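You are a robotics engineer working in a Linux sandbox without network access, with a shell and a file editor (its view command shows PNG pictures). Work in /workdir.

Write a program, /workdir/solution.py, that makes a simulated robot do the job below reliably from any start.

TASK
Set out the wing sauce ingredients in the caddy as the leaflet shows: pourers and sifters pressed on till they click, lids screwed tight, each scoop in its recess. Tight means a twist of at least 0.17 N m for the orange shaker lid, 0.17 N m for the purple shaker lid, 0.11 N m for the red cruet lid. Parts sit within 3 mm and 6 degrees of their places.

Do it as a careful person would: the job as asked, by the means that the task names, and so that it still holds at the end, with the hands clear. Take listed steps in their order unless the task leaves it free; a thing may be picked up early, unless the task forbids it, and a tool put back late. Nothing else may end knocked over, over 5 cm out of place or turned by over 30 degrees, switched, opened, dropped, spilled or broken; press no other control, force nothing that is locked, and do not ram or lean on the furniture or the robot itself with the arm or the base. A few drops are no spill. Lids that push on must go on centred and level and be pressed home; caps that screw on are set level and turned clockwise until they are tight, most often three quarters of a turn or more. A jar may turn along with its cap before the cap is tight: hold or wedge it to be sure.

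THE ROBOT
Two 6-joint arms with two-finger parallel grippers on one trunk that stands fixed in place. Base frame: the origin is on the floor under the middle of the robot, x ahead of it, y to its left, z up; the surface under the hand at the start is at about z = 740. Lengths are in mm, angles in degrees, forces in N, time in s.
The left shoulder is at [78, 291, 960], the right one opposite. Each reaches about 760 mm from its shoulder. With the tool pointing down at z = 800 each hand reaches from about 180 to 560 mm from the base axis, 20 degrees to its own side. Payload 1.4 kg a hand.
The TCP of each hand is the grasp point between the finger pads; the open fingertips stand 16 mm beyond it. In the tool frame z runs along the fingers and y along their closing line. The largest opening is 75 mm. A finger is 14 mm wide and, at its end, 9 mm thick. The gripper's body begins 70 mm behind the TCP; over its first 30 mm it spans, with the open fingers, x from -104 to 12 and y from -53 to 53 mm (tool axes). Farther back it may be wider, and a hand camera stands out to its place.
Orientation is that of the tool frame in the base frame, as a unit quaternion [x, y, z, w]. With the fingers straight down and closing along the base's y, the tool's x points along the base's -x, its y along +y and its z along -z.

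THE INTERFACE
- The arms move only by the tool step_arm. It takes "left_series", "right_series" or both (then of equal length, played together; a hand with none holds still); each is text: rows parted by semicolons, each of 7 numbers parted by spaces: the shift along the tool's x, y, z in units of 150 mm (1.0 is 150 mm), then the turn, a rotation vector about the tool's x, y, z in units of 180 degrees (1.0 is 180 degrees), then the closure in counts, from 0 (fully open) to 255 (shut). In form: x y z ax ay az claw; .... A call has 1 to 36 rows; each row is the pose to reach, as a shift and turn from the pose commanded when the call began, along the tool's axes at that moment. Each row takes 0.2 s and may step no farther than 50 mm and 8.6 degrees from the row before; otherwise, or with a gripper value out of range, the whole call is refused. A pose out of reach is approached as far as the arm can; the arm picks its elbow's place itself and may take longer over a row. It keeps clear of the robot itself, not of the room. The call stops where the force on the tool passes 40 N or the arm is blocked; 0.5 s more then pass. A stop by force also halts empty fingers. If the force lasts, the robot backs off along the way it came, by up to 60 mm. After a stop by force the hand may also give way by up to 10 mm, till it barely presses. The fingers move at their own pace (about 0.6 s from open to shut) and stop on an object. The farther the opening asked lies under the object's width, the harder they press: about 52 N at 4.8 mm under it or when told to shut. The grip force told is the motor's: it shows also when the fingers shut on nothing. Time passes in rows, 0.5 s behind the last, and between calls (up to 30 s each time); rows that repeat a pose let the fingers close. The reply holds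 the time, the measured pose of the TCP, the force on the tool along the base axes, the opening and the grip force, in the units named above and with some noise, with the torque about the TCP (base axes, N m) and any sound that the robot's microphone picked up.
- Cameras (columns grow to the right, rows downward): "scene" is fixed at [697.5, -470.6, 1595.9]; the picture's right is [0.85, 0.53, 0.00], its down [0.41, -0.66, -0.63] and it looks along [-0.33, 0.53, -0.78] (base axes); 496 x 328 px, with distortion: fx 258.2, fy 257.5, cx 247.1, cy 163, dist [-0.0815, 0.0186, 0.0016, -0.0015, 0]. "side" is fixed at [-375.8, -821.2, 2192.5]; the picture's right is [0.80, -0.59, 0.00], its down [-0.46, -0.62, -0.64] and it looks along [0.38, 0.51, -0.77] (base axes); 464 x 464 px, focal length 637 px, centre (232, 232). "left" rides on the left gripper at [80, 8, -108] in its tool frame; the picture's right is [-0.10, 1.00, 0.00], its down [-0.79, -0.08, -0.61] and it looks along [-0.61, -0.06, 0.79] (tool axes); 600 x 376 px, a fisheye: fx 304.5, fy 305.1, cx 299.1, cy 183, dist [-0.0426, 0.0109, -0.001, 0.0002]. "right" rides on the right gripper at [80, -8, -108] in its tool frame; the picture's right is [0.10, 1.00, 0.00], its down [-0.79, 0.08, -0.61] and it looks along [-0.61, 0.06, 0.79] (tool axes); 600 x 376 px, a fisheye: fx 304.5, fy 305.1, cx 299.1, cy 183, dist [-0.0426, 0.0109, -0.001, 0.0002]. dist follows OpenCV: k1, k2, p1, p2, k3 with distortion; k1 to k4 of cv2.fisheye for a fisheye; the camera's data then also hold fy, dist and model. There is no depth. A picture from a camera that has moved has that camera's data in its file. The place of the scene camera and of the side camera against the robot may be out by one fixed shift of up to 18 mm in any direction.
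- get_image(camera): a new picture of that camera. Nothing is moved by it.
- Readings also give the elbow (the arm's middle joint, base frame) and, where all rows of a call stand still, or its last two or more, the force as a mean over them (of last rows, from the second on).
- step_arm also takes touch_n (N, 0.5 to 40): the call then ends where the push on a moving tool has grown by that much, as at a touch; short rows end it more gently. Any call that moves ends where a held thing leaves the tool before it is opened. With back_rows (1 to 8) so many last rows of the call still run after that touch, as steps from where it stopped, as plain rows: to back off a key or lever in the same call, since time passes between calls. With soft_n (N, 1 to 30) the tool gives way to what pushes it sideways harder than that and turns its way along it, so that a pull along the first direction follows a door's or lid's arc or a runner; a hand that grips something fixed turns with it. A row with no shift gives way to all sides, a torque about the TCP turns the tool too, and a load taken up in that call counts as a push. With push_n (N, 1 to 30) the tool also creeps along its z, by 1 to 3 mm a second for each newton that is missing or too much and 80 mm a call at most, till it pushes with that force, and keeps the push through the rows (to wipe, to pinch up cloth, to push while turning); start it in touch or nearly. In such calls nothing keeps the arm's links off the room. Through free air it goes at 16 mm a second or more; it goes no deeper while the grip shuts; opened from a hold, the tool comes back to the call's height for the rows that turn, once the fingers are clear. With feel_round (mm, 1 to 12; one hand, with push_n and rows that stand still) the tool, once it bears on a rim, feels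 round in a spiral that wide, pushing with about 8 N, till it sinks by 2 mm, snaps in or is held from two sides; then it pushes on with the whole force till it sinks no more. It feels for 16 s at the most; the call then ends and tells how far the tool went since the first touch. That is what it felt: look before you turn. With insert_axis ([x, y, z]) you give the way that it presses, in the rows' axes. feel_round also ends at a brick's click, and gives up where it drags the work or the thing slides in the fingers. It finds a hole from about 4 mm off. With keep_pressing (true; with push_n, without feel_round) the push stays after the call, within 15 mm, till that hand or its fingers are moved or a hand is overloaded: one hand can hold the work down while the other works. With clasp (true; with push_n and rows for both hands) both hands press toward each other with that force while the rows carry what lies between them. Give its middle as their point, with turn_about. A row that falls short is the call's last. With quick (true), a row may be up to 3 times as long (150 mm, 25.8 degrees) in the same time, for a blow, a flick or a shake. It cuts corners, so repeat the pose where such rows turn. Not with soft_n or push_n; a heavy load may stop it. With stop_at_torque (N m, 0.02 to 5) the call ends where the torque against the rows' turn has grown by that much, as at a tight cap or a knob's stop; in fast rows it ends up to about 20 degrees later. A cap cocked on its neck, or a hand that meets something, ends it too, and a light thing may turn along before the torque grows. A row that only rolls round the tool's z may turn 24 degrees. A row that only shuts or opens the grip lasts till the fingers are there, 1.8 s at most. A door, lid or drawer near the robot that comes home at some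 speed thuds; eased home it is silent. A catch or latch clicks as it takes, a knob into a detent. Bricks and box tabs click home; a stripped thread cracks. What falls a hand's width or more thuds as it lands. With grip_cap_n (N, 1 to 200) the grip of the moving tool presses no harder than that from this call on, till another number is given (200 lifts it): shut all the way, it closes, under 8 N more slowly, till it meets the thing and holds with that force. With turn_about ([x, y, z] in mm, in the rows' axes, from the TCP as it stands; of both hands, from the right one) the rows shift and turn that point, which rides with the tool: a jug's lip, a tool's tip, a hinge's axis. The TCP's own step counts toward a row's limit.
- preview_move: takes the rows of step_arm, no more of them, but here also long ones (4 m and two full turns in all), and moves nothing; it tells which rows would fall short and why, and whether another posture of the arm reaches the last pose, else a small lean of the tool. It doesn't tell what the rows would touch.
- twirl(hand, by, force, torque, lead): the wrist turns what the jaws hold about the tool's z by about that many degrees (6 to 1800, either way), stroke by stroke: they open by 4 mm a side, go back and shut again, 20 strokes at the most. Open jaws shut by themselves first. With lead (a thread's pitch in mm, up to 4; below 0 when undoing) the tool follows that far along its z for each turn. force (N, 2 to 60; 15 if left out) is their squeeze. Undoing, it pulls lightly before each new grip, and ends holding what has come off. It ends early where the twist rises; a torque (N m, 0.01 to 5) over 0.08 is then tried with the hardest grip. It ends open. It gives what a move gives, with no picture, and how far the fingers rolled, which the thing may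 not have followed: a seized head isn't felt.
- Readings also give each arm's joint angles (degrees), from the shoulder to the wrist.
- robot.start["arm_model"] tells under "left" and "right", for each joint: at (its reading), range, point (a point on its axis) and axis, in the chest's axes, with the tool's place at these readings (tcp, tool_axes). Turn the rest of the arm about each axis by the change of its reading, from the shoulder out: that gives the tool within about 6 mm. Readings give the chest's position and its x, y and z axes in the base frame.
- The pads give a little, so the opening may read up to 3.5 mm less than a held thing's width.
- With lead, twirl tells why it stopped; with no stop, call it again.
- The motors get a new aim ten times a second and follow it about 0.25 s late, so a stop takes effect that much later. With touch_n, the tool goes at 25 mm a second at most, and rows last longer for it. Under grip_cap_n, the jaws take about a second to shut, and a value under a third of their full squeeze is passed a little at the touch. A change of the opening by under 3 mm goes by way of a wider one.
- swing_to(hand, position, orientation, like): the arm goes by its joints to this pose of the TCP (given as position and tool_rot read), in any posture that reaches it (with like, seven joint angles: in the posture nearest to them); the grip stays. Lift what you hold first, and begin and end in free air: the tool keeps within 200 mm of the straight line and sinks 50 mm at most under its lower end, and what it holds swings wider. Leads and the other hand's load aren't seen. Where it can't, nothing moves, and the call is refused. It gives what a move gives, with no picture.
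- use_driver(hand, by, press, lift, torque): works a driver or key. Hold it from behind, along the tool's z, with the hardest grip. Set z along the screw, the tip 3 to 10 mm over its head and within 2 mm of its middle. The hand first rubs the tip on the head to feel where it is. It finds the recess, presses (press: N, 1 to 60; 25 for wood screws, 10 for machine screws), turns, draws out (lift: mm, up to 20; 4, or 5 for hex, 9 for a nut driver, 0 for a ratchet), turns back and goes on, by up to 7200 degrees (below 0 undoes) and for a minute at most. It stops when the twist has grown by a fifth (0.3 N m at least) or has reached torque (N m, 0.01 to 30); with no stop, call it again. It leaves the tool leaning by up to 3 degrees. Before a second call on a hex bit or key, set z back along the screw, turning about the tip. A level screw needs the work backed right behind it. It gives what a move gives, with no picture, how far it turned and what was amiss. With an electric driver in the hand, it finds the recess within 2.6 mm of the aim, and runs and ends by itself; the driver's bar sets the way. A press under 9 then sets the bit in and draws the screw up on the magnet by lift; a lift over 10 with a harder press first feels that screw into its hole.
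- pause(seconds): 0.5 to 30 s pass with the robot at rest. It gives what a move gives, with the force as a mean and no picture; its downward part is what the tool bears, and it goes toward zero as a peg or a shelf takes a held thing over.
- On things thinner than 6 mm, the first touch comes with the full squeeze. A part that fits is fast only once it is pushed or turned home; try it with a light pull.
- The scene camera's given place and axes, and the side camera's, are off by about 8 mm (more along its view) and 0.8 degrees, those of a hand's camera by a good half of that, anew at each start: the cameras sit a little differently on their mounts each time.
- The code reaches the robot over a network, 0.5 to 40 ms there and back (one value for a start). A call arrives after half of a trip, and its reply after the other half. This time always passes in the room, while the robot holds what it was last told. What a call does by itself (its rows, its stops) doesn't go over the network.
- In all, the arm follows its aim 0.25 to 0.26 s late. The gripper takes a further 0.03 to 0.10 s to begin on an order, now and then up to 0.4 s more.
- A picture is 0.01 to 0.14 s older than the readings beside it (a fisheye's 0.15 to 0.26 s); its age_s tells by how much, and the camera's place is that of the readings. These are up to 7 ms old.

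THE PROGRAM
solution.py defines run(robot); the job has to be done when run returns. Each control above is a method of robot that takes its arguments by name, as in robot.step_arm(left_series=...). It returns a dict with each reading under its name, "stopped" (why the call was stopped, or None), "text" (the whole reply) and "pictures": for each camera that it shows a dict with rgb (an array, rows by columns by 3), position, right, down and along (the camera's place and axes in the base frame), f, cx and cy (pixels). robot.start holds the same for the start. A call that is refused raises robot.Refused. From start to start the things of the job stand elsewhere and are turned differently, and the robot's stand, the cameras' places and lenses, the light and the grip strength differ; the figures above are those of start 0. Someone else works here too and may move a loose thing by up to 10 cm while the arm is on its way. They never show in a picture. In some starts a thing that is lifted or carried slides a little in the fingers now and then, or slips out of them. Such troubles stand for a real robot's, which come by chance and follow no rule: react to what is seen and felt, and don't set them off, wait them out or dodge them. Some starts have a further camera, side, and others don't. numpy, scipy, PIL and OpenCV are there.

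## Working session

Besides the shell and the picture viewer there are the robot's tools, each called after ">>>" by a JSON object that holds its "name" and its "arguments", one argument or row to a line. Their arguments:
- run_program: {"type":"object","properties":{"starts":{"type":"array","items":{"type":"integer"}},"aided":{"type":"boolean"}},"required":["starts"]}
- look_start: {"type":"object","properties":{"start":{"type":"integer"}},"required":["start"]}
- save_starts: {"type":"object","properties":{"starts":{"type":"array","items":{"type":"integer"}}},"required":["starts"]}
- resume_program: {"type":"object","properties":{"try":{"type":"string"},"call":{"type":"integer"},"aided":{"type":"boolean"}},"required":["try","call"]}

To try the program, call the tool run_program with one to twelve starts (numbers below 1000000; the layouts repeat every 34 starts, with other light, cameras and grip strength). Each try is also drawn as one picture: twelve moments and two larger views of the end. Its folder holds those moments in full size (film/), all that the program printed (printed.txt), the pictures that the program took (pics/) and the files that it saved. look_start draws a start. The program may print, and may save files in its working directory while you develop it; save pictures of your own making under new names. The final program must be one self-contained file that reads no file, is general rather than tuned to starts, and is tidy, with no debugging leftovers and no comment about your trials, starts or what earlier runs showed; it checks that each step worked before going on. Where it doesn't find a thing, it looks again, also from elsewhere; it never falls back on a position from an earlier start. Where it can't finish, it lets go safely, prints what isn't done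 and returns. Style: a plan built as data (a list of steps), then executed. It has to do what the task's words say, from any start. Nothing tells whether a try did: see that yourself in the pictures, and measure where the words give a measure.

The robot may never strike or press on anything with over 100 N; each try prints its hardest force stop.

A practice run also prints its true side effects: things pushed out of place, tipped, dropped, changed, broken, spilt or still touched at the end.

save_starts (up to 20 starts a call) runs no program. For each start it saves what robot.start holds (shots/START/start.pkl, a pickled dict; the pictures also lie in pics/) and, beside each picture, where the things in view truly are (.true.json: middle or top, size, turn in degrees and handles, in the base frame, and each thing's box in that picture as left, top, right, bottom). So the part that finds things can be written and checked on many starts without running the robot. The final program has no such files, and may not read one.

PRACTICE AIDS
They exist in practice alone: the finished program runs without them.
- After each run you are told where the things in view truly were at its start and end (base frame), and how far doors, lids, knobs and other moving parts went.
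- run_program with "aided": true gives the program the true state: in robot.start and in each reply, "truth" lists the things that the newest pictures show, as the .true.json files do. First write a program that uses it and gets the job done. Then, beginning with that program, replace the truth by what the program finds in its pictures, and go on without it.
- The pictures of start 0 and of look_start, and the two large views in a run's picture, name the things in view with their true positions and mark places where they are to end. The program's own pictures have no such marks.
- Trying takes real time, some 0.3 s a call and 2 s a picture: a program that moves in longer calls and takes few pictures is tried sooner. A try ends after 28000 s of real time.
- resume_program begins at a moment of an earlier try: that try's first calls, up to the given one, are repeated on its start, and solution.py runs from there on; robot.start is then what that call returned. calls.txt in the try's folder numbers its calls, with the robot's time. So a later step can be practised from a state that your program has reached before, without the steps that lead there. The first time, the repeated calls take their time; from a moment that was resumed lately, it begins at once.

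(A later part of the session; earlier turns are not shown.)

```bash
cd /workdir && cat src/09_handling.py
```

```text
# ---------------------------------------------------------------------------- handling

TAPS = {"bottle": 42, "pourer": 32, "sifter": 32, "lid": 32, "scoop": 14}
GOLDEN_ANGLE = 137.5


def review(crew, name):
    """Finds a thing again from close by, and what stands round it; gives its track."""
    room, shot, before = crew.room, crew.look(), crew.room.frames()[name]
    lean = 2.5 if room.may_lean(KINDS[name], before) else 0.3
    track = Track(name, before, (3.5, 2.5, lean, 3))
    upset = name in room.seated or len(room.missed_at(name))
    doubt, hidden = (8, 4, 5 if upset else lean, 8), crew.cover(shot, name)
    if not track.see(shot, pose(), hidden, doubt) and track.shown > GLIMPSE:
        room.lose(name, before[:3, 3])
        raise Setback("it is not where it was")
    if track.fallen:
        turned = Track(name, track.frame @ track.kind.flip, (3.5, 2.5, 2.5, 3))
        if turned.see(shot, pose(), hidden, doubt) and turned.support > track.support + 0.05:
            room.put(name, turned.frame)
            raise Setback("it lies the other way round")
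    elif track.kind.family == "scoop" and (other := scoop_at(room, name, track.frame, shot, hidden)) != name:
        room.lose(name, before[:3, 3])
        room.put(other, track.frame)
        raise Setback("another scoop lies there")
    offset = shift(*(track.frame - before)[:3, 3] * [0.5, 0.5, 1])
    for other, frame in list(room.loose.items()):
        if other != name and norm((frame - before)[:3, 3]) < 170:
            neighbour = Track(other, frame, (3.5, 1, 0.3, 2))
            if crew.see(shot, neighbour, offset) and neighbour.shown > 0.5:
                room.put(other, offset @ neighbour.frame)
    for index, tray in enumerate(room.trays):
        if TRAY_RIM.distance(apply(inverse(tray), before[:3, 3])) < 120:
            sigma = np.array([3.5, 3.5, 1, 0.2, 0.2, 0.7])
            fit = locate(shot, tray_edges, inverse(shot.camera) @ offset @ tray, sigma, room.cover(shot))
            if fit.support > 0.7 and fit.seen > 0.1:
                room.trays[index] = on_table(shot.camera @ fit.frame)
    if name in room.loose:
        room.put(name, track.frame)
    elif name not in room.fast:
        room.seated[name] = inverse(room.caddy) @ track.frame
    return track


def scoop_at(room, name, frame, shot, hidden):
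    """The scoop at this frame: the one named, unless the bowl of another loose one fits clearly better."""
    fits = {other: locate(shot, KINDS[other].bowl_outline, inverse(shot.camera) @ frame,
                          np.array([2.5, 2.5, 1.5, 0.01, 0.01, 0.01]), hidden)
            for other in [name, *room.loose] if KINDS[other].family == "scoop"}
    if min(fit.seen for fit in fits.values()) < 0.5:
        return name
    return max(fits, key=lambda other: fits[other].support + 0.2 * (other == name))


def close_on(crew, track, tool_at, rise, width):
    """Lowers the open hand from over a thing, looks once more and grips it; tool_at gives the pose for its frame."""
    arm = crew.arm
    arm.settle(lifted(tool_at(track.frame), min(rise, 60) - 14), 1.6, tries=3)
    arm.slide(raised(tool_at(track.frame), 5), 60)
    if not crew.see(arm.look(), track, pose(), (3, 2, 1, 3)) and track.shown > 0.3:
        crew.room.lose(track.kind.name, track.frame[:3, 3])
        raise Setback("it is no longer under the hand")
    tool = tool_at(track.frame)
    arm.settle(raised(tool, 4), 1.2, tries=3)
    for deeper in (0, 0.5, 2, 3.5):
        if arm.tool[2, 3] > tool[2, 3] + max(deeper, 1.2):
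            arm.bear(raised(tool, -deeper), 0)
    if arm.tool[2, 3] > tool[2, 3] + 3.5:
        raise Setback("a finger stands on something")
    if not arm.grasp(width):
        crew.room.lose(track.kind.name, track.frame[:3, 3])
        raise Setback("the grip missed")


def take(crew, name, hand, leaving):
    """Lifts a thing by a hold that suits the place it goes to, where its holds cost this much."""
    room, holds, arm, chosen = crew.room, holds_on(crew.room, name), crew.use(hand), None
    for _ in range(3):
        frame = room.frames()[name]
        costs = holds.leg(taking_costs(room, name, [hand])[0], leaving)
        if not np.isfinite(costs.min()):
            raise Setback("no hold is free")
        if chosen is not None and costs[chosen] < costs.min() + 0.5:
            break
        chosen = costs.argmin()
        hold = holds[chosen]
        arm.aim_fingers(hold.opening)
        crew.go(lifted(frame @ hold.tool, min(hold.rise, 60)))
        track = review(crew, name)

    def tool_at(seen):
        level = seen if name in room.seated and lean_of(seen) > 5 else room.stand(track.kind, seen)
        return shift(*apply(seen, hold.point) - apply(level, hold.point) - hold.dip * UP) @ level @ hold.tool
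    close_on(crew, track, tool_at, hold.rise, hold.width)
    held = Held(track, arm, hold, name in room.loose)
    may_turn = track.kind.period == 90 and not track.fallen
    crew.see(arm.look(), held, arm.tool, (2, 2, 2, 8 if may_turn else 4), (0, -14, 14, -28, 28) if may_turn else (0,))
    crew.held, arm.weight = held, held.kind.weight
    if held.was_loose:
        room.vacated.append(held.origin[:3, 3])
    room.forget(name)
    arm.slide(crew.hovering(partial(lifted, arm.tool)), 70)
    crew.check_hold()


class Placing:
    """Sets the held thing on a seat (caddy's frame), into which it sinks by entry from the rim."""

    def __init__(self, crew, seat, entry=0.0, host="", yaws=None):
        self.crew, self.arm, self.held, self.room = crew, crew.arm, crew.held, crew.room
        self.entry, self.host, self.drift = entry, host, np.zeros(3)
        seats = seat @ pose(rz(yaws or np.arange(0, 360, self.held.kind.period or 5)))
        self.seat = seats[self.costs(seats).argmin()]

    def costs(self, seats):
        tools, stack = self.room.caddy @ seats @ inverse(self.held.frame), self.room.stack(self.room.caddy @ seats[0])
        return strain(self.room, self.arm.hand, tools, self.held.opening, stack, slack=3.0)

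    @property
    def possible(self):
        return np.isfinite(self.costs(self.seat[None])[0])

    def tool(self, height):
        return lifted(self.room.caddy @ self.seat, height) @ inverse(self.held.frame)

    @property
    def height(self):
        """How high the held thing is over its seat."""
        return (self.arm.tool @ self.held.frame - self.room.caddy @ self.seat)[2, 3]

    def look(self, host):
        self.crew.check_hold()
        shot = self.crew.look()
        self.crew.see(shot, self.held, self.arm.tool, self.held.sliding())
        if host and self.crew.see(shot, host, self.room.caddy):
            self.seat = shift(*(host.frame[:2, 3] - self.seat[:2, 3]), 0) @ self.seat

    def approach(self):
        host = self.host and Track(self.host, self.room.seated[self.host], (0.8, 0.1, 0.1, 1))
        if self.possible:
            self.crew.go(self.crew.hovering(lambda height: self.tool(self.entry + height)))
            self.look(host)
        if not self.possible:
            raise Setback("the hold does not suit the place")
        self.arm.slide(self.tool(self.entry + 10), 60)
        self.look(host)

    def descend(self):
        """Goes down till the thing bears on something; gives its height over the seat."""
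        aim = self.height
        for count in range(80):
            if count > 1 and (self.height - aim > 3.6 or aim < -14):
                break
            aim = max(aim - 5, self.height - 6)
            self.arm.bear(self.tool(aim), 0)
            self.crew.check_hold()
        return self.height

    def tap(self, rim):
        """Lifts the thing off the rim and lowers it again where it is now meant to go."""
        arm, foot = self.arm, self.held.frame[:3, 3]
        down = shift(*-self.drift) @ np.array([self.tool(rim + 4), self.tool(rim - 5)])
        arm.drive(arm.joints_at(np.array([raised(arm.tool, rim + 4 - self.height), *down])), 14, rest=2)
        miss = (apply(arm.tool, foot) - apply(self.tool(self.height), foot)) * [1, 1, 0]
        self.drift = np.clip(self.drift + 0.5 * miss, -4, 4)

    def sink(self):
        """Down to the seat. Where the thing stops on the rim, it is rubbed round, and tapped down along a spiral."""
        arm, held, seen = self.arm, self.held, self.held.frame
        swing, arm.heard = 7 * (held.kind.period == 90), ""
        arm.settle(self.tool(self.entry + 4), 0.7, held.frame[:3, 3], 4)
        if self.descend() > self.entry + 12:
            raise Setback("something is in the way")
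        rim = np.clip(self.height, self.entry - 2, self.entry + 2)
        for count in range(TAPS[held.kind.family]):
            if self.height < min(0.6 * self.entry, 6) or "snap" in arm.heard:
                return
            foot = apply(arm.tool, held.frame[:3, 3])
            if self.height < rim - 3 and count % 10 < 4:
                arm.stir(self.tool(self.height - 4), foot, 2.5, swing / 2, 2.5)
            elif self.height < self.entry - 4 and held.kind.family == "lid":
                return  # Its thread may have taken, and lifting it would lift the bottle.
            elif count % 10 == 0:
                arm.stir(self.tool(self.height - 2), foot, 4.5, swing, 1.0)
            else:
                aside = rz(GOLDEN_ANGLE * count) @ [0.9 * np.sqrt(count), 0, 0]
                held.frame = seen @ inverse(pose(rz(swing * np.sin(1.7 * count) ** 5), aside))
                self.tap(rim)
            self.crew.check_hold()
            if self.height < rim - 1.5 or arm.push < 1:
                self.descend()
        held.frame = seen
        raise Setback("it does not go in")

    def press(self):
        """Pushes harder and harder till the thing clicks; tells whether it did."""
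        height, strength = self.height, self.arm.strength()
        for push in np.minimum([4, 7, 9, 11, 13, 15, 17, 20], strength):
            if "snap" in self.arm.heard or not self.arm.bear(self.tool(min(height, 1) - 1), push):
                break
        self.arm.bear(self.tool(min(height, 0)), 0)
        return "snap" in self.arm.heard

    def let_go(self):
        """Opens the hand; gives where the thing is in the caddy's frame."""
        arm, held = self.arm, self.held
        arm.weight = 0.0
        with suppress(Setback):
            arm.bear(self.tool(self.height - 0.5), 0)
        frame = inverse(self.room.caddy) @ arm.tool @ held.frame
        arm.grip(held.opening)
        self.crew.held = None
        return frame

    def withdraw(self):
        self.arm.slide(lifted(self.arm.tool, self.held.rise), 70)


def set_down(crew, spot):
    """Sets the held thing down on a flat spot."""
    placing = Placing(crew, inverse(crew.room.caddy) @ spot)
    placing.approach()
    if placing.descend() > 9:
        raise Setback("something is in the way")
    frame = crew.room.caddy @ placing.let_go()
    crew.room.put(placing.held.kind.name, frame if is_fallen(frame) else on_table(frame))
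    placing.withdraw()


def put_away(crew):
    """Sets down whatever is held: where it came from or on any free spot; failing that, where it is."""
    held = crew.held
    if held is None:
        return
    spots = free_spots(crew.room, held.kind.name, crew.rng)
    spots.sort(key=lambda spot: norm((spot - crew.arm.tool)[:2, 3]))
    spots.insert(0 if held.was_loose and not held.fallen else len(spots), held.origin)
    for spot in [spot for spot in spots if Placing(crew, inverse(crew.room.caddy) @ spot).possible][:6]:
        try:
            return set_down(crew, spot)
        except MISHAPS:
            recover(crew)
        if crew.held is None:
            return
    here = crew.arm.tool @ held.frame
    placing = Placing(crew, inverse(crew.room.caddy) @ raised(here, TABLE_Z - here[2, 3]), yaws=[0])
    with suppress(Setback):
        placing.descend()
    crew.room.lose(held.kind.name, apply(crew.room.caddy, placing.let_go()[:3, 3]))
    crew.back_off()


def move_on(crew, name, leaving, later=None):
    """Takes a thing up, or one leg nearer to where its holds cost this much; tells whether it is still held."""
    if crew.room.has_fallen(name):
        cost, hand, spot = choose_righting(crew.room, name, crew.rng)
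    else:
        cost, hand, spot = choose_way(crew.room, name, leaving, crew.rng, later)
    if not np.isfinite(cost):
        raise Impasse("no hand can bring it there")
    costs = leaving if spot is None else hold_costs(crew.room, name, spot)
    take(crew, name, hand, costs[list(SIDE).index(hand)])
    if spot is not None:
        set_down(crew, spot)
    return spot is None


def bring(crew, step):
    """Fetches the step's thing and lowers it to its seat; gives the placing, with the thing still held."""
    room, seat = crew.room, step.seat(crew.room.seated)
    if step.name in room.loose and not np.isfinite(taking_costs(room, step.name).min()):
        room.lose(step.name, room.loose[step.name][:3, 3])
    if step.name not in room.frames():
        crew.search(step.name, seat)
    for _ in range(5):
        if move_on(crew, step.name, hold_costs(room, step.name, room.caddy @ seat, step.exacting)):
            placing = Placing(crew, seat, step.entry, step.host)
            placing.approach()
            placing.sink()
            return placing
    raise Setback("it does not get to its seat")


def check_seat(crew, shot, name, seat):
    """How far a thing's feet are off its seat, and where it is; infinite if it is gone, NaN if it does not show."""
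    track = Track(name, seat, (1, 0.5, 0.3, 2))
    if not crew.see(shot, track, crew.room.caddy, (3, 4, 3, 3)):
        return np.inf if track.shown > 0.6 and track.support < 0.4 else np.nan, seat
    feet = np.array([[block.x, block.y, 0] for block in track.kind.solids if block.low == 0])
    return norm(apply(track.frame, feet) - apply(seat, feet)).max(), track.frame


def leave(crew, step, placing, tolerance=3.5):
    """Lets go of a thing on its seat and looks at it; tells whether it sits right."""
    room, frame, seat = crew.room, placing.let_go(), placing.seat
    room.seated[step.name] = seat
    placing.withdraw()
    expected = pose(rz(yaw_of(frame)), seat[:3, 3]) if KINDS[step.name].period == 90 else seat
    miss, frame = check_seat(crew, crew.look(), step.name, expected)
    if miss == np.inf:
        room.lose(step.name, apply(room.caddy, seat[:3, 3]))
        raise Setback("it is not on its seat")
    if miss > tolerance and step.name not in room.fast:
        room.seated[step.name] = raised(frame, max(seat[2, 3] - frame[2, 3], 0))
        return False
    room.seated[step.name] = pose(rz(yaw_of(frame)), [*(frame if miss < 3.5 else seat)[:2, 3], seat[2, 3]])
    return True


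def set_in(crew, step):
    """A bottle into its well, or a scoop into its recess."""
    if not leave(crew, step, bring(crew, step), 8 if KINDS[step.name].family == "bottle" else 3.5):
        raise Setback("it does not sit right")


def press_on(crew, step):
    """A pourer or a sifter onto its bottle, till it clicks."""
    if step.name not in crew.room.fast:
        placing = bring(crew, step)
        if placing.press():
            crew.room.fast.add(step.name)
        leave(crew, step, placing)
    if step.name not in crew.room.fast:
        raise Setback("it does not click")


def screw_on(crew, step):
    """A lid onto its bottle, and tight."""
    if step.name not in crew.room.seated:
        leave(crew, step, bring(crew, step))
    tighten(crew, step)


def tighten(crew, step):
    """Turns a lid stroke by stroke about its upright till the twist is well over the one asked for."""
    room, grip = crew.room, KINDS[step.name].grips[0]
    opening, hand, tilt, first, last = choose_strokes(room, step.name)
    arm, rise = crew.use(hand), KINDS[step.name].top - grip.point[2] + 25
    arm.aim_fingers(opening)
    crew.go(raised(grip_pose(apply(room.frames()[step.name], grip.point), first, tilt), rise))
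    track = review(crew, step.name)
    close_on(crew, track, lambda frame: grip_pose(apply(frame, grip.point), first, tilt), rise, grip.width)
    axis, turned = apply(track.frame, grip.point), 0.0
    room.fast.add(step.name)

    def tool(heading):
        return grip_pose(axis - UP * min(turned / 120, 4), heading, tilt)
    while True:
        heading, twists = first, [0.0]
        while heading > last and np.mean(twists[-2:]) < 2.2 * step.twist and twists[-1] < 3 * step.twist:
            stride = min(12 if max(twists[-2:]) < 0.085 else 3, heading - last)
            heading, turned = heading - stride, turned + stride
            if not arm.bear(tool(heading), 2, 60):
                raise Setback(arm.stop)
            twists.append(arm.moment[2])
        heading = heading_of(arm.tool)
        arm.bear(tool(heading), 0)
        if twists[-1] > 2.2 * step.twist:
            break
        if turned > 1100:
            room.fast.discard(step.name)
            room.lose(step.name, axis)
            raise Setback("it does not get tight")
        arm.grip(opening)
        arm.move(tool(np.linspace(heading, heading + wrap(first - heading), 25)[1:]), 150)
        arm.settle(tool(first), 1.3, tries=3)
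        if not arm.grasp(grip.width):
            raise Setback("the grip missed")
    arm.bear(tool(heading_of(arm.tool) + 4.5), 0)
    arm.grip(opening)
    arm.slide(raised(arm.tool, rise), 70)


def recover(crew):
    """After a setback: sees whether the hand still holds its thing, and takes it clear."""
    arm = crew.arm
    try:
        crew.check_hold()
    except Setback:
        crew.room.lose(crew.held.kind.name, apply(arm.tool, crew.held.frame[:3, 3]))
        crew.held, crew.goal, arm.weight = None, None, 0.0
    if crew.held is None and arm.closure == 255:
        arm.grip(arm.opening + 11)
    if arm.moved:
        crew.back_off()
```

```bash
cd /workdir && cat src/10_plan.py dev/xd.py
```

```text
# ---------------------------------------------------------------------------- the plan


@dataclass(frozen=True)
class Step:
    """Seats a thing at a place in its host's frame (the caddy's, without a host).

    Stages keep the leaflet's order; within one, the order is free. entry is the way from the rim
    down to the seat, twist the least that a lid has to be tightened with, in N m.
    """
    stage: int
    action: object
    name: str
    place: tuple
    entry: float
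    host: str = ""
    twist: float = 0.0

    @property
    def exacting(self):
        """Whether the thing has to be held quite true to go onto its seat."""
        return KINDS[self.name].family != "bottle"

    def seat(self, seated):
        return (seated[self.host] if self.host else pose()) @ shift(*self.place)


PLAN = [
    Step(1, set_in, "soy cruet", (COLUMNS[0], WELL_Y, 10), 23.8),
    Step(1, set_in, "vinegar cruet", (COLUMNS[1], WELL_Y, 10), 23.8),
    Step(1, set_in, "ginger shaker", (COLUMNS[2], WELL_Y, 10), 23.8),
    Step(1, set_in, "garlic shaker", (COLUMNS[3], WELL_Y, 10), 23.8),
    Step(1, set_in, "maple cruet", (COLUMNS[4], WELL_Y, 10), 23.8),
    Step(2, press_on, "blue pourer", (0, 0, 111.5), 10.5, "soy cruet"),
    Step(2, press_on, "beige pourer", (0, 0, 115.5), 10.5, "vinegar cruet"),
    Step(3, press_on, "yellow sifter", (0, 0, 81.3), 6.7, "ginger shaker"),
    Step(3, press_on, "white sifter", (0, 0, 87.3), 6.7, "garlic shaker"),
    Step(4, screw_on, "red cruet lid", (0, 0, 116.4), 11.6, "maple cruet", 0.11),
    Step(4, screw_on, "purple shaker lid", (0, 0, -3.3), 12.4, "white sifter", 0.17),
    Step(4, screw_on, "orange shaker lid", (0, 0, -3.3), 12.4, "yellow sifter", 0.17),
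    Step(5, set_in, "half tablespoon scoop", (COLUMNS[1], BOWL_Y, 13), 5),
    Step(5, set_in, "half teaspoon scoop", (COLUMNS[2], BOWL_Y, 13), 5),
    Step(5, set_in, "teaspoon scoop", (COLUMNS[3], BOWL_Y, 13), 5),
    Step(5, set_in, "tablespoon scoop", (COLUMNS[4], BOWL_Y, 13), 5),
]


def seats_of(steps):
    """Where these steps' things end, in the caddy's frame."""
    seats = {}
    for step in PLAN:
        seats[step.name] = step.seat(seats)
    return {step.name: seats[step.name] for step in steps}


def effort(room, step):
    """What it takes to grip a step's thing where it is, and to hold it at its seat; HOPELESS at the most."""
    here, seat = room.frames().get(step.name), room.caddy @ seats_of(PLAN)[step.name]
    return np.minimum([HOPELESS if here is None else hold_costs(room, step.name, here).min(),
                       hold_costs(room, step.name, seat, step.exacting).min()], HOPELESS)


def most_urgent(room, steps):
    """A step whose thing has gone astray, or the one that would suffer most by waiting for the others."""
    def regret(step):
        later = room.imagine(seats_of([other for other in steps if other is not step]))
        return (effort(later, step) - effort(room, step)).sum()
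    steps = [step for step in steps if step.name not in room.frames()] or steps
    return max(steps, key=regret) if len(steps) > 1 else steps[0]


def at_its_turn(room, step):
    """The room as it will be when a step's stage begins."""
    return room.imagine(seats_of([other for other in PLAN if other.stage < step.stage]))


def arrange(room):
    """The plan for this room: only where the bottles would bar a recess do the scoops behind them go first."""
    efforts = {step: (effort(room, step)[1], effort(at_its_turn(room, step), step)[1])
               for step in PLAN if KINDS[step.name].family == "scoop"}
    if not any(now < later == HOPELESS for now, later in efforts.values()):
        return list(PLAN)
    early = [step for step, (now, later) in efforts.items() if later > now + DETOUR]
    return [replace(step, stage=0) for step in early] + [step for step in PLAN if step not in early]


def bring_forward(crew, step):
    """Moves a thing to where it can wait, if the things of earlier stages would shut it in."""
    room, later = crew.room, at_its_turn(crew.room, step)
    if step.name in room.loose and effort(later, step)[0] > effort(room, step)[0] + DETOUR:
        move_on(crew, step.name, hold_costs(later, step.name, room.caddy @ seats_of(PLAN)[step.name], True), later)


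def persist(crew, subject, action, tries=4):
    """Tries an action till it works, keeping away from the poses that failed; tells whether it did."""
    crew.room.barred = crew.failures.setdefault(subject, [])
    for _ in range(tries):
        try:
            crew.goal = None
            if crew.caddy_lost:
                crew.refind_caddy()
            action()
            return True
        except MISHAPS as setback:
            print(f"{subject}: {setback}")
            recover(crew)
            if crew.goal is not None:
                crew.room.barred.append(crew.goal)
            put_away(crew)
            if isinstance(setback, Impasse):
                break
    return False


def look_over(crew, left):
    """Looks at the scoops, which nothing holds in place; those that are off their seats come back onto the list."""
    room = crew.room
    hand = min(SIDE, key=lambda hand: norm(shoulder(hand) - room.caddy[:3, 3]))
    shots = crew.scan(hand, apply(room.caddy, [[block.x, block.y, DECK_Z] for block in RECESSES]), [], 3)
    shots = [shot for shot in shots if crew.see_caddy(shot, crew.cover(shot))]
    for step in PLAN:
        if KINDS[step.name].family == "scoop" and step.name not in [other.name for other in left]:
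            seat = step.seat(room.seated)
            misses = np.array([check_seat(crew, shot, step.name, seat)[0] for shot in shots])
            if (misses > 5).any() and not (misses <= 5).any():
                print(f"{step.name}: it has not stayed in its recess")
                room.lose(step.name, apply(room.caddy, seat[:3, 3]))
                left.append(step)


def work(crew, left, stage):
    """One round through a stage; takes the steps that are done off the list."""
    undone = [step.name for step in left]
    steps = [step for step in left if step.stage == stage and step.host not in undone]
    while steps:
        step = most_urgent(crew.room, steps)
        steps.remove(step)
        if persist(crew, step.name, partial(step.action, crew, step)):
            left.remove(step)
        if not steps and all(other.stage <= stage for other in left):
            persist(crew, "scoops", partial(look_over, crew, left))


def carry_out(crew, left):
    """Each stage gets three rounds before the next begins; what is left then gets two more."""
    if not crew.surveyed:
        if not persist(crew, "survey", crew.survey, 3):
            return
        left[:] = arrange(crew.room)
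    for step in left:
        if step.stage > 1 and not crew.room.seated:
            persist(crew, step.name, partial(bring_forward, crew, step), 3)
    stages = list(range(PLAN[-1].stage + 1))
    for stage in sorted(3 * stages) + sorted(2 * stages):
        work(crew, left, stage)


def run(robot):
    crew, left = Crew(robot), list(PLAN)
    try:
        carry_out(crew, left)
    except MISHAPS as trouble:
        print(f"Stopping: {trouble}")
    with suppress(*MISHAPS):
        put_away(crew)
        for hand in SIDE:
            persist(crew, f"{hand} hand", partial(crew.park, hand))
    print("Not done: " + ", ".join(step.name for step in left) if left else "The caddy is set out.")
import json,traceback,contextlib
R=None; CREW=None
def short(n): return n.replace('half ','h').replace('tablespoon','TB').replace('teaspoon','ts').replace(' scoop','').split()[0]
def N(): return R.base+len(R.log)
def say(*a): print(N(),*a,flush=True)
def tcaddy():
    c=R.truth.get('bamboo caddy'); return None if c is None else pose(rz(c['yaw']),[*c['centre'][:2],740])
def tin(n):
    """true frame in the caddy"""
    t=R.truth.get(n)
    if t is None or tcaddy() is None: return None
    F=inverse(tcaddy())@pose(rz(t['yaw']),[*t['centre'][:2],t['centre'][2]-t['size'][2]/2])
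    return F@shift(0,t['size'][1]/2-t['size'][0]/2,0) if 'scoop' in n else F
def tstr(n):
    F=tin(n); return 'no truth' if F is None else f"true {F[:3,3].round(1)} yaw {yaw_of(F):.0f} tilt {R.truth[n]['tilt']}"
def hook(owner,name):
    def deco(f):
        old=owner[name] if isinstance(owner,dict) else getattr(owner,name)
        new=lambda *a,**k: f(old,*a,**k)
        if isinstance(owner,dict): owner[name]=new
        else: setattr(owner,name,new)
    return deco
G=globals()
@hook(Track,'see')
def _(old,s,shot,base,hidden,doubt=None,turns=(0,)):
    before=s.frame; ok=old(s,shot,base,hidden,doubt,turns); ch=twist(inverse(before)@s.frame); F=inverse(CREW.room.caddy)@base@s.frame; T=tin(s.kind.name)
    shot.rec['fits'].append((s.kind.name,inverse(shot.camera)@base@s.frame,s.support,s.shown,ok,inverse(shot.camera)@base@before,R.truth.get(s.kind.name)))
    if doubt is not None or not ok or s.kind.name in CREW.room.seated:
        say(f'   see {short(s.kind.name)} {"ok" if ok else "NO"} sup {s.support:.2f} seen {s.shown:.2f} ch {ch.round(1)} lean {lean_of(F):.1f}',('' if T is None else f'err {(F-T)[:3,3].round(1)}'))
    return ok
@hook(Crew,'see_caddy')
def _(old,s,shot,hidden=None):
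    b=inverse(shot.camera)@s.room.caddy; fit=old(s,shot,hidden)
    if fit is not None: shot.rec['fits'].append(('caddy',fit.frame,fit.support,fit.seen,True,b,R.truth.get('bamboo caddy'))); shot.rec['camera']=shot.camera
    if s.surveyed:
        d=twist(inverse(s.room.caddy)@shot.camera@b) if fit else 0
        say('   caddy',('--' if fit is None else f'sup {fit.support:.2f} seen {fit.seen:.2f} surprise {fit.surprise:.1f} d {d.round(1)}'))
    return fit
@hook(G,'take')
def _(old,crew,name,hand,leaving):
    say('take',short(name),hand); r=old(crew,name,hand,leaving); a=crew.arm
    say('  taken stance',stance_of(hand,a.tool).round(0),'open',a.opening,'in hand',crew.held.frame[:3,3].round(1),'F',a.force.round(1),tstr(name)); return r
@hook(G,'close_on')
def _(old,crew,track,tool_at,rise,width):
    try: return old(crew,track,tool_at,rise,width)
    finally: a=crew.arm; say('  closed off',(apply(a.tool,GRIP_POINT)-apply(tool_at(track.frame),GRIP_POINT)).round(1),'opening',a.opening,'/',width,'F',a.force.round(1))
def _pl(name):
    @hook(Placing,name)
    def _(old,s,*a):
        try: return old(s,*a)
        finally: say(f'  {name} off {twist(inverse(s.room.caddy@s.seat)@s.arm.tool@s.held.frame).round(1)} push {s.arm.push:.1f} heard {s.arm.heard!r} stop {s.arm.stop}',stance_of(s.arm.hand,s.arm.tool)[3:].round(0) if name=='approach' else '',tstr(s.held.kind.name))
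for _n in ('approach','descend','tap','press','let_go'): _pl(_n)
@hook(Arm,'stir')
def _(old,a,*b): say('  STIR',b[2:]); return old(a,*b)
@hook(Arm,'bear')
def _(old,a,tool,push,*b,**k):
    r=old(a,tool,push,*b,**k); R.extra.append(('bear',N(),R.tag,a.hand,tool,a.tool,push,a.force,a.moment,a.heard,a.stop,a.opening)); return r
@hook(G,'leave')
def _(old,crew,step,placing,*a):
    r=old(crew,step,placing,*a); say('  left',r,tstr(step.name),'seat',placing.seat[:3,3].round(1)); return r
@hook(G,'check_seat')
def _(old,crew,shot,name,seat):
    r=old(crew,shot,name,seat); say('  check_seat',short(name),np.round(r[0],1)); return r
@hook(G,'tighten')
def _(old,crew,step):
    n=len(R.extra); checkpoint(R,'tighten '+step.name,(crew,LEFT))
    try: return old(crew,step)
    finally:
        B=[e for e in R.extra[n:] if isinstance(e,tuple) and e[0]=='bear' and e[6]==2]
        say('  twists',' '.join(f'{heading_of(e[5]):.0f}:{e[8][2]:.2f}' for e in B),tstr(step.name))
@hook(G,'persist')
def _(old,crew,name,action,tries=4):
    R.tag=name; n=N(); t=time.process_time(); f=getattr(action,'func',action); isstep=name in KINDS and f is not bring_forward
    if isstep: checkpoint(R,'before '+name,(crew,LEFT))
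    r=old(crew,name,action,tries)
    if N()>n: say('STEP',f.__name__,name,r,N()-n,'calls cpu %.0f'%(time.process_time()-t)); R.save()
    if name in CFG.get('stop',()) and isstep: raise SystemExit
    return r
@hook(Crew,'survey')
def _(old,s):
    old(s); R.extra.append(('state',s.calibration.state,dict(s.calibration.mount)))
    say('survey',s.calibration.state[-3:].round(0),'trays',len(s.room.trays),'leaf',s.room.leaflet is not None,' '.join(f'{short(n)}:'+('MISSING' if n not in s.room.loose else '?' if tin(n) is None else '%.0f'%norm((inverse(s.room.caddy)@s.room.loose[n]-tin(n))[:2,3])) for n in KINDS),'cpu %.0f'%time.process_time())
    checkpoint(R,'survey',(s,LEFT))
def watch(o,t):
    n=t['name']; d=np.array(t['centre'])-o['centre']
    if CREW is not None and CREW.held is not None and CREW.held.kind.name==n: return
    if norm(d)>3.5 or abs(t['tilt']-o['tilt'])>4 or (n=='bamboo caddy' and norm(d)>1.5): say('  !! MOVED',short(n),d,'to',t['centre'],'yaw',o['yaw'],t['yaw'],'tilt',o['tilt'],t['tilt'])
@hook(Arm,'send')
def _(old,a,rows):
    if N()>CFG.get('calls',1500): raise SystemExit
    r=old(a,rows); h=CREW and CREW.held
    if h and a is CREW.arm: R.extra.append(('held',N(),h.kind.name,a.tool,h.frame,R.truth.get(h.kind.name),a.opening,CREW.room.caddy))
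    if not r: say('  STOP',a.stop,'F',a.force.round(1),stance_of(a.hand,a.tool).round(0))
    return r
CFG=json.load(open('/workdir/dev/cfg.json'))
def run(robot):
    global R,CREW,LEFT
    R=robot=Recorder(robot); R.watch=watch; resumed=robot.start['clock']>1
    try:
        if resumed:
            CREW,LEFT=restore(robot,CFG['ck']); pass
            for a in CREW.arms.values():
                j=a.joints; a.read(robot.start); a.command=a.command+a.joints-j; cover_gripper(a.lens,CREW.calibration.mount[a.hand]); say('resumed',a.hand,(a.joints-j).round(1))
        else: keep_lens(robot); CREW,LEFT=Crew(robot),list(PLAN)
        with open('dev.txt','w') as f, contextlib.redirect_stdout(f): carry_out(CREW,LEFT); [persist(CREW,h+' hand',partial(CREW.park,h)) for h in SIDE]
    except SystemExit: pass
    except Exception: traceback.print_exc(file=sys.stdout)
    finally:
        robot.save()
        for n,F in seats_of(PLAN).items():
            T=tin(n)
            if T is not None and n not in [s.name for s in LEFT]: print(short(n),*(T-F)[:3,3].round().astype(int),'y%.0f'%wrap(yaw_of(T),KINDS[n].period or 1),'t%d'%R.truth[n]['tilt'],end='|')
        print('\n'+''.join(l[:110]+'\n' for l in open('dev.txt').read().splitlines() if l[:1].isalpha() and not l.startswith('CK'))[-700:],end='')
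        print('LEFT',[short(s.name) for s in LEFT],'calls',N(),'cpu %.0f'%time.process_time())
MODE={}; TODROP=[]; DRNG=None; ARMED=False; ROUNDS={}
@hook(G,'run')
def _(old,robot):
    global DRNG
    L=json.load(open('/workdir/dev/layouts.json')); T=robot.start['truth']
    l=min(L,key=lambda l:sum(norm(np.array(t['centre'])-L[l].get(t['name'],t['centre'])) for t in T))
    MODE.update(CFG.get('modes',{}).get(l,{})); TODROP[:]=[n for n in KINDS if KINDS[n].family in MODE.get('drop',())]; DRNG=np.random.default_rng(int(l)+CFG.get('seed',0)); print('layout',l,end=' ')
    return old(robot)
class Opener:
    def __init__(s,r,h,c): s.r,s.h,s.c=r,h,c; s.Refused=r.Refused
    def step_arm(s,**k):
        rows=k[s.h+'_series'].split('; '); rows[-5:]=[' '.join(x.split()[:6])+f' {s.c}' for x in rows[-5:]]
        return s.r.step_arm(**{s.h+'_series':'; '.join(rows)})
@hook(Crew,'go')
def _(old,s,tool,high=False):
    global ARMED
    ARMED=s.held is not None and s.held.kind.name in TODROP
    try: return old(s,tool,high)
    finally: ARMED=False
@hook(Arm,'send')
def _(old,a,rows):
    global ARMED
    if not ARMED or len(rows)<9: return old(a,rows)
    ARMED=False; name=CREW.held.kind.name; TODROP.remove(name); k=int(DRNG.integers(6,len(rows)+1)); total=len(rows); rows=rows[:k]
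    if k>30: old(a,rows[:k-20]); rows=rows[k-20:]
    a.robot=Opener(R,a.hand,int(np.clip(255*(1-(a.opening+12)/75),0,255)))
    try: old(a,rows)
    finally: a.robot=R
    say('DROP',name,f'row {k}/{total} foot',(inverse(CREW.room.caddy)@a.tool@CREW.held.frame)[:3,3].round(0)); raise Setback('dropped')
@hook(Crew,'search')
def _(old,s,name,seat):
    checkpoint(R,'search '+name,(s,LEFT)); t=time.process_time()
    try: return old(s,name,seat)
    finally:
        F=s.room.frames().get(name); T=R.truth.get(name); C=tcaddy()
        say('SEARCH',name,'none' if F is None else f'found {apply(inverse(s.room.caddy)@F,KINDS[name].top/2*UP).round(0)} lean {lean_of(F):.0f}','true',None if T is None or C is None else (apply(inverse(C),T['centre']).round(0),T['tilt']),'cpu %.0f'%(time.process_time()-t))
@hook(G,'persist')
def _(old,crew,name,action,tries=4):
    f=getattr(action,'func',action)
    if name in KINDS and f is not bring_forward:
        ROUNDS[name]=ROUNDS.get(name,0)+1
        if ROUNDS[name]>MODE.get('rounds',9) or (KINDS[name].family!='bottle' and name not in MODE.get('only',KINDS)): return False
        tries+=name in TODROP
    return old(crew,name,action,tries)
```

```bash
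cd /workdir && grep -n "MOVED\|STOP" runs/041_start223/dev.txt | cut -c1-200 | head -80; sed -n 10,30p runs/041_start223/dev.txt | cut -c1-200
```

```text
112:274   !! MOVED garlic [-1. -4.  0.] to [450.0, 11.0, 783.0] yaw 92.0 88.0 tilt 90 90
209:453   !! MOVED white [-865.  116. -745.] to [-443.0, 265.0, 18.0] yaw 38.0 109.0 tilt 0 36
213:454   !! MOVED white [-26. 175. -13.] to [-469.0, 440.0, 5.0] yaw 109.0 18.0 tilt 36 0
84   taken stance [652.  46. 790.  13.  41.] open 41.7 in hand [ 5.8 -0.  16.6] F [ 1.8 -1.  -0.4] true [ 64.2 162.1  32. ] yaw 141 tilt 0
87    caddy sup 0.76 seen 0.75 surprise 1.4 d [-0.9 -0.6  1.8  0.1 -0.1 -0. ]
87    see white ok sup 0.79 seen 0.73 ch [ 0.2 -0.1 -1.1 -0.  -0.3  0. ] lean 0.2 err [1.4 0.5 0.5]
90    caddy sup 0.71 seen 0.73 surprise 2.1 d [-1.1  0.5  0.4  0.   0.   0.1]
90    see white ok sup 0.82 seen 0.74 ch [-0.2 -0.  -0.2 -0.  -0.1  0. ] lean 0.3 err [1.  1.1 0.2]
90   approach off [-1.2 -0.3 11.2 -0.3 -0.  -0.2] push 0.1 heard '' stop None [ 0. 41.] true [-35.9 -63.6  29. ] yaw 129 tilt 0
94   descend off [ 3.7 -0.3 -0.1 -0.1 -0.6 -0. ] push 0.8 heard '' stop None  true [-35.  -58.6  18. ] yaw 129 tilt 0
96   let_go off [ 0.6  0.3  1.4 -0.  -0.3  0. ] push -0.1 heard '' stop None  true [-35.9 -61.6  18. ] yaw 129 tilt 0
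97 STEP bring_forward white sifter True 26 calls cpu 23
CK 97 before ginger shaker
97 take ginger left
100    caddy sup 0.96 seen 0.17 surprise 1.8 d [ 3.4 -2.7  0.  -0.2 -0.3 -0.2]
100    see ginger ok sup 0.75 seen 1.00 ch [-1.3  2.2  0.5 -0.  -0.  -1.3] lean 0.0 err [ 0.1 -1.8  0.5]
100    see soy NO sup 0.00 seen 0.00 ch [0. 0. 0. 0. 0. 0.] lean 0.0 err [ 1.5 -0.9  0.5]
104    see ginger ok sup 0.71 seen 1.00 ch [-0.6 -0.4 -0.2  0.  -0.1 -0.2] lean 0.1 err [ 0.8 -1.8  0.3]
107   closed off [0.4 0.  0. ] opening 33.4 / 34.9 F [-0.3 -0.2  0.5]
109    see ginger ok sup 0.72 seen 0.90 ch [-0.2  0.1 -0.1 -0.1 -0.1 -0.4] lean 0.2 err [ 1.1 -1.8  0.3]
110   taken stance [524. 363. 870.  26.  20.] open 33.4 in hand [29.1  0.3 86.8] F [-0.1  0.  -1.7] true [-252.6   29.6   39. ] yaw 144 tilt 0
111 DROP ginger shaker row 9/14 foot [-46.  66.  86.]
111   approach off [-8.3 43.1 76.3 -0.3 -1.1  6.7] push 1.1 heard '' stop None [ 2. 21.] true [-186.7  -20.3  -18. ] yaw 180 tilt 90
ginger shaker: dropped
```

View /workdir/runs/041_start223/film.png

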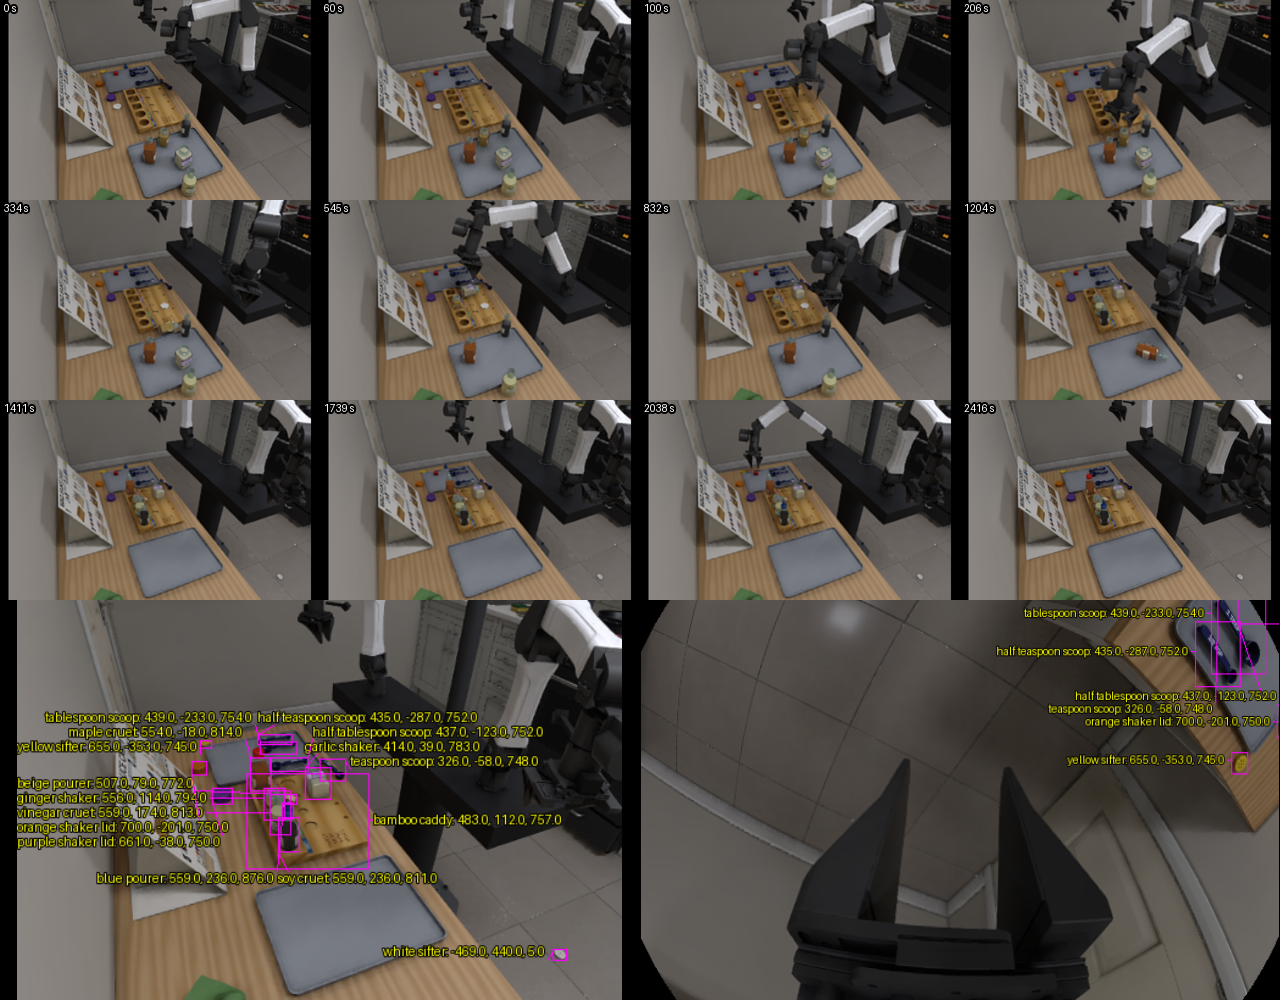

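```bash
cd /workdir && for s in 221 225 222 26 220 224 1009; do echo == $s; grep -n "MOVED\|STOP\|DROP" runs/041_start$s/dev.txt | cut -c1-150 | head -24; done
```

```text
== 221
13:96 DROP ginger shaker row 7/16 foot [-149.  106.   79.]
45:153   STOP stopped in row 7 (left hand): the held thing left the tool; the commanded pose is now the measured one F [ 0.2  0.2 -0.6] [367. 383. 900
56:177 DROP soy cruet row 12/12 foot [-124.   77.   74.]
59:177   !! MOVED soy [87. 35. -7.] to [540.0, 315.0, 765.0] yaw 16.0 -167.0 tilt 83 90
60:178   !! MOVED soy [-9. -2.  0.] to [531.0, 313.0, 765.0] yaw -167.0 -167.0 tilt 90 90
110:269   STOP stopped in row 7 (left hand): the held thing left the tool; the commanded pose is now the measured one F [-0.9 -0.2 -0.8] [463. 420. 88
121:294 DROP garlic shaker row 11/24 foot [-151.   76.  172.]
153:351 DROP vinegar cruet row 9/27 foot [-285.  -51.  106.]
200:434 DROP maple cruet row 10/28 foot [-219.  117.  175.]
250:566 DROP blue pourer row 18/25 foot [-21.  63. 190.]
266:642 DROP beige pourer row 17/19 foot [-64.  75. 171.]
272:701   !! MOVED purple [-33. -68.   0.] to [528.0, -77.0, 750.0] yaw -12.0 -3.0 tilt 0 0
316:768 DROP red cruet lid row 8/11 foot [138.  80. 171.]
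== 225
9:73   !! MOVED bamboo [30. 23.  0.] to [430.0, 133.0, 757.0] yaw -90.0 -91.0 tilt 0 0
13:78 DROP ginger shaker row 8/14 foot [-43.  10.  98.]
51:141 DROP garlic shaker row 18/24 foot [ 27.  72. 134.]
83:197 DROP soy cruet row 8/12 foot [-149.   67.   81.]
115:256 DROP vinegar cruet row 11/23 foot [-173.  -17.   75.]
147:318 DROP maple cruet row 6/23 foot [-183.  115.  145.]
182:381 DROP blue pourer row 17/19 foot [ 80. -70.  51.]
229:649 DROP beige pourer row 16/16 foot [-63.  74. 171.]
256:746 DROP red cruet lid row 10/12 foot [132.  72. 173.]
== 222
11:140 DROP red cruet lid row 9/14 foot [44. -7. 95.]
23:156 DROP ginger shaker row 14/14 foot [-2. 75. 74.]
77:304 DROP garlic shaker row 21/30 foot [ 26.  60. 129.]
138:475 DROP soy cruet row 21/21 foot [-125.   86.   77.]
170:535 DROP vinegar cruet row 10/15 foot [-72.  48. 110.]
202:596 DROP maple cruet row 10/23 foot [-60. 190. 109.]
238:661 DROP blue pourer row 16/17 foot [ 84. -68.  52.]
254:736 DROP beige pourer row 8/15 foot [  5. -13. 148.]
== 26
12:85 DROP ginger shaker row 10/19 foot [-130.   32.   96.]
44:149 DROP garlic shaker row 6/28 foot [-356.  -50.   60.]
76:205 DROP vinegar cruet row 7/16 foot [-212.   65.   88.]
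108:266 DROP soy cruet row 13/13 foot [-123.   92.   85.]
123:294   !! MOVED blue [ 11. -39.   0.] to [694.0, -105.0, 754.0] yaw 164.0 154.0 tilt 0 0
124:295 DROP maple cruet row 10/11 foot [142.  93.  98.]
142:371 DROP beige pourer row 6/16 foot [162.  99. 115.]
167:413   STOP stopped in row 5 (right hand): the arm was blocked; the commanded pose is now the measured one F [-0.7 -0.8  9.5] [561. 139. 887.  -0. 
== 220
12:84 DROP ginger shaker row 8/15 foot [36. -8. 90.]
74:226 DROP vinegar cruet row 9/27 foot [ -52. -304.  128.]
106:288 DROP soy cruet row 17/28 foot [-145. -128.  127.]
143:347 DROP garlic shaker row 20/22 foot [62. 78. 74.]
175:406 DROP maple cruet row 8/19 foot [ 64. -96.  90.]
226:524 DROP beige pourer row 11/11 foot [-62.  72. 171.]
265:634 DROP blue pourer row 14/15 foot [-127.   72.  174.]
== 224
12:84 DROP ginger shaker row 7/11 foot [ 4. 94. 78.]
44:145 DROP garlic shaker row 23/26 foot [67. 79. 89.]
108:268 DROP soy cruet row 7/11 foot [-152.   83.   71.]
142:325   STOP stopped in row 7 (left hand): the held thing left the tool; the commanded pose is now the measured one F [-0.5 -0.6 -0.5] [426. 543. 90
154:351 DROP vinegar cruet row 6/21 foot [-253.   52.  106.]
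223:490 DROP maple cruet row 16/23 foot [146.  18. 121.]
258:552 DROP blue pourer row 8/14 foot [173.  -1.  79.]
334:702 DROP beige pourer row 7/18 foot [225.  35. 124.]
340:715   !! MOVED beige [ 70. -35.   0.] to [584.0, -209.0, 758.0] yaw 86.0 85.0 tilt 0 0
== 1009
14:108 DROP ginger shaker row 6/22 foot [-325.   78.  130.]
70:201 DROP garlic shaker row 23/31 foot [ 94. -29.  63.]
102:263 DROP vinegar cruet row 13/18 foot [-51.  80. 126.]
134:318 DROP maple cruet row 7/28 foot [-272.  -32.   77.]
146:343   STOP stopped in row 7 (left hand): the held thing left the tool; the commanded pose is now the measured one F [-0.5 -0.1 -0.2] [345. 425. 82
193:476 DROP blue pourer row 15/15 foot [-126.   72.  169.]
196:476   !! MOVED blue [ 5. -1.  0.] to [571.0, 250.0, 752.0] yaw -85.0 -48.0 tilt 113 113
248:575 DROP beige pourer row 9/22 foot [ 54. -52. 117.]
284:641 DROP red cruet lid row 8/16 foot [291.  69. 143.]
```

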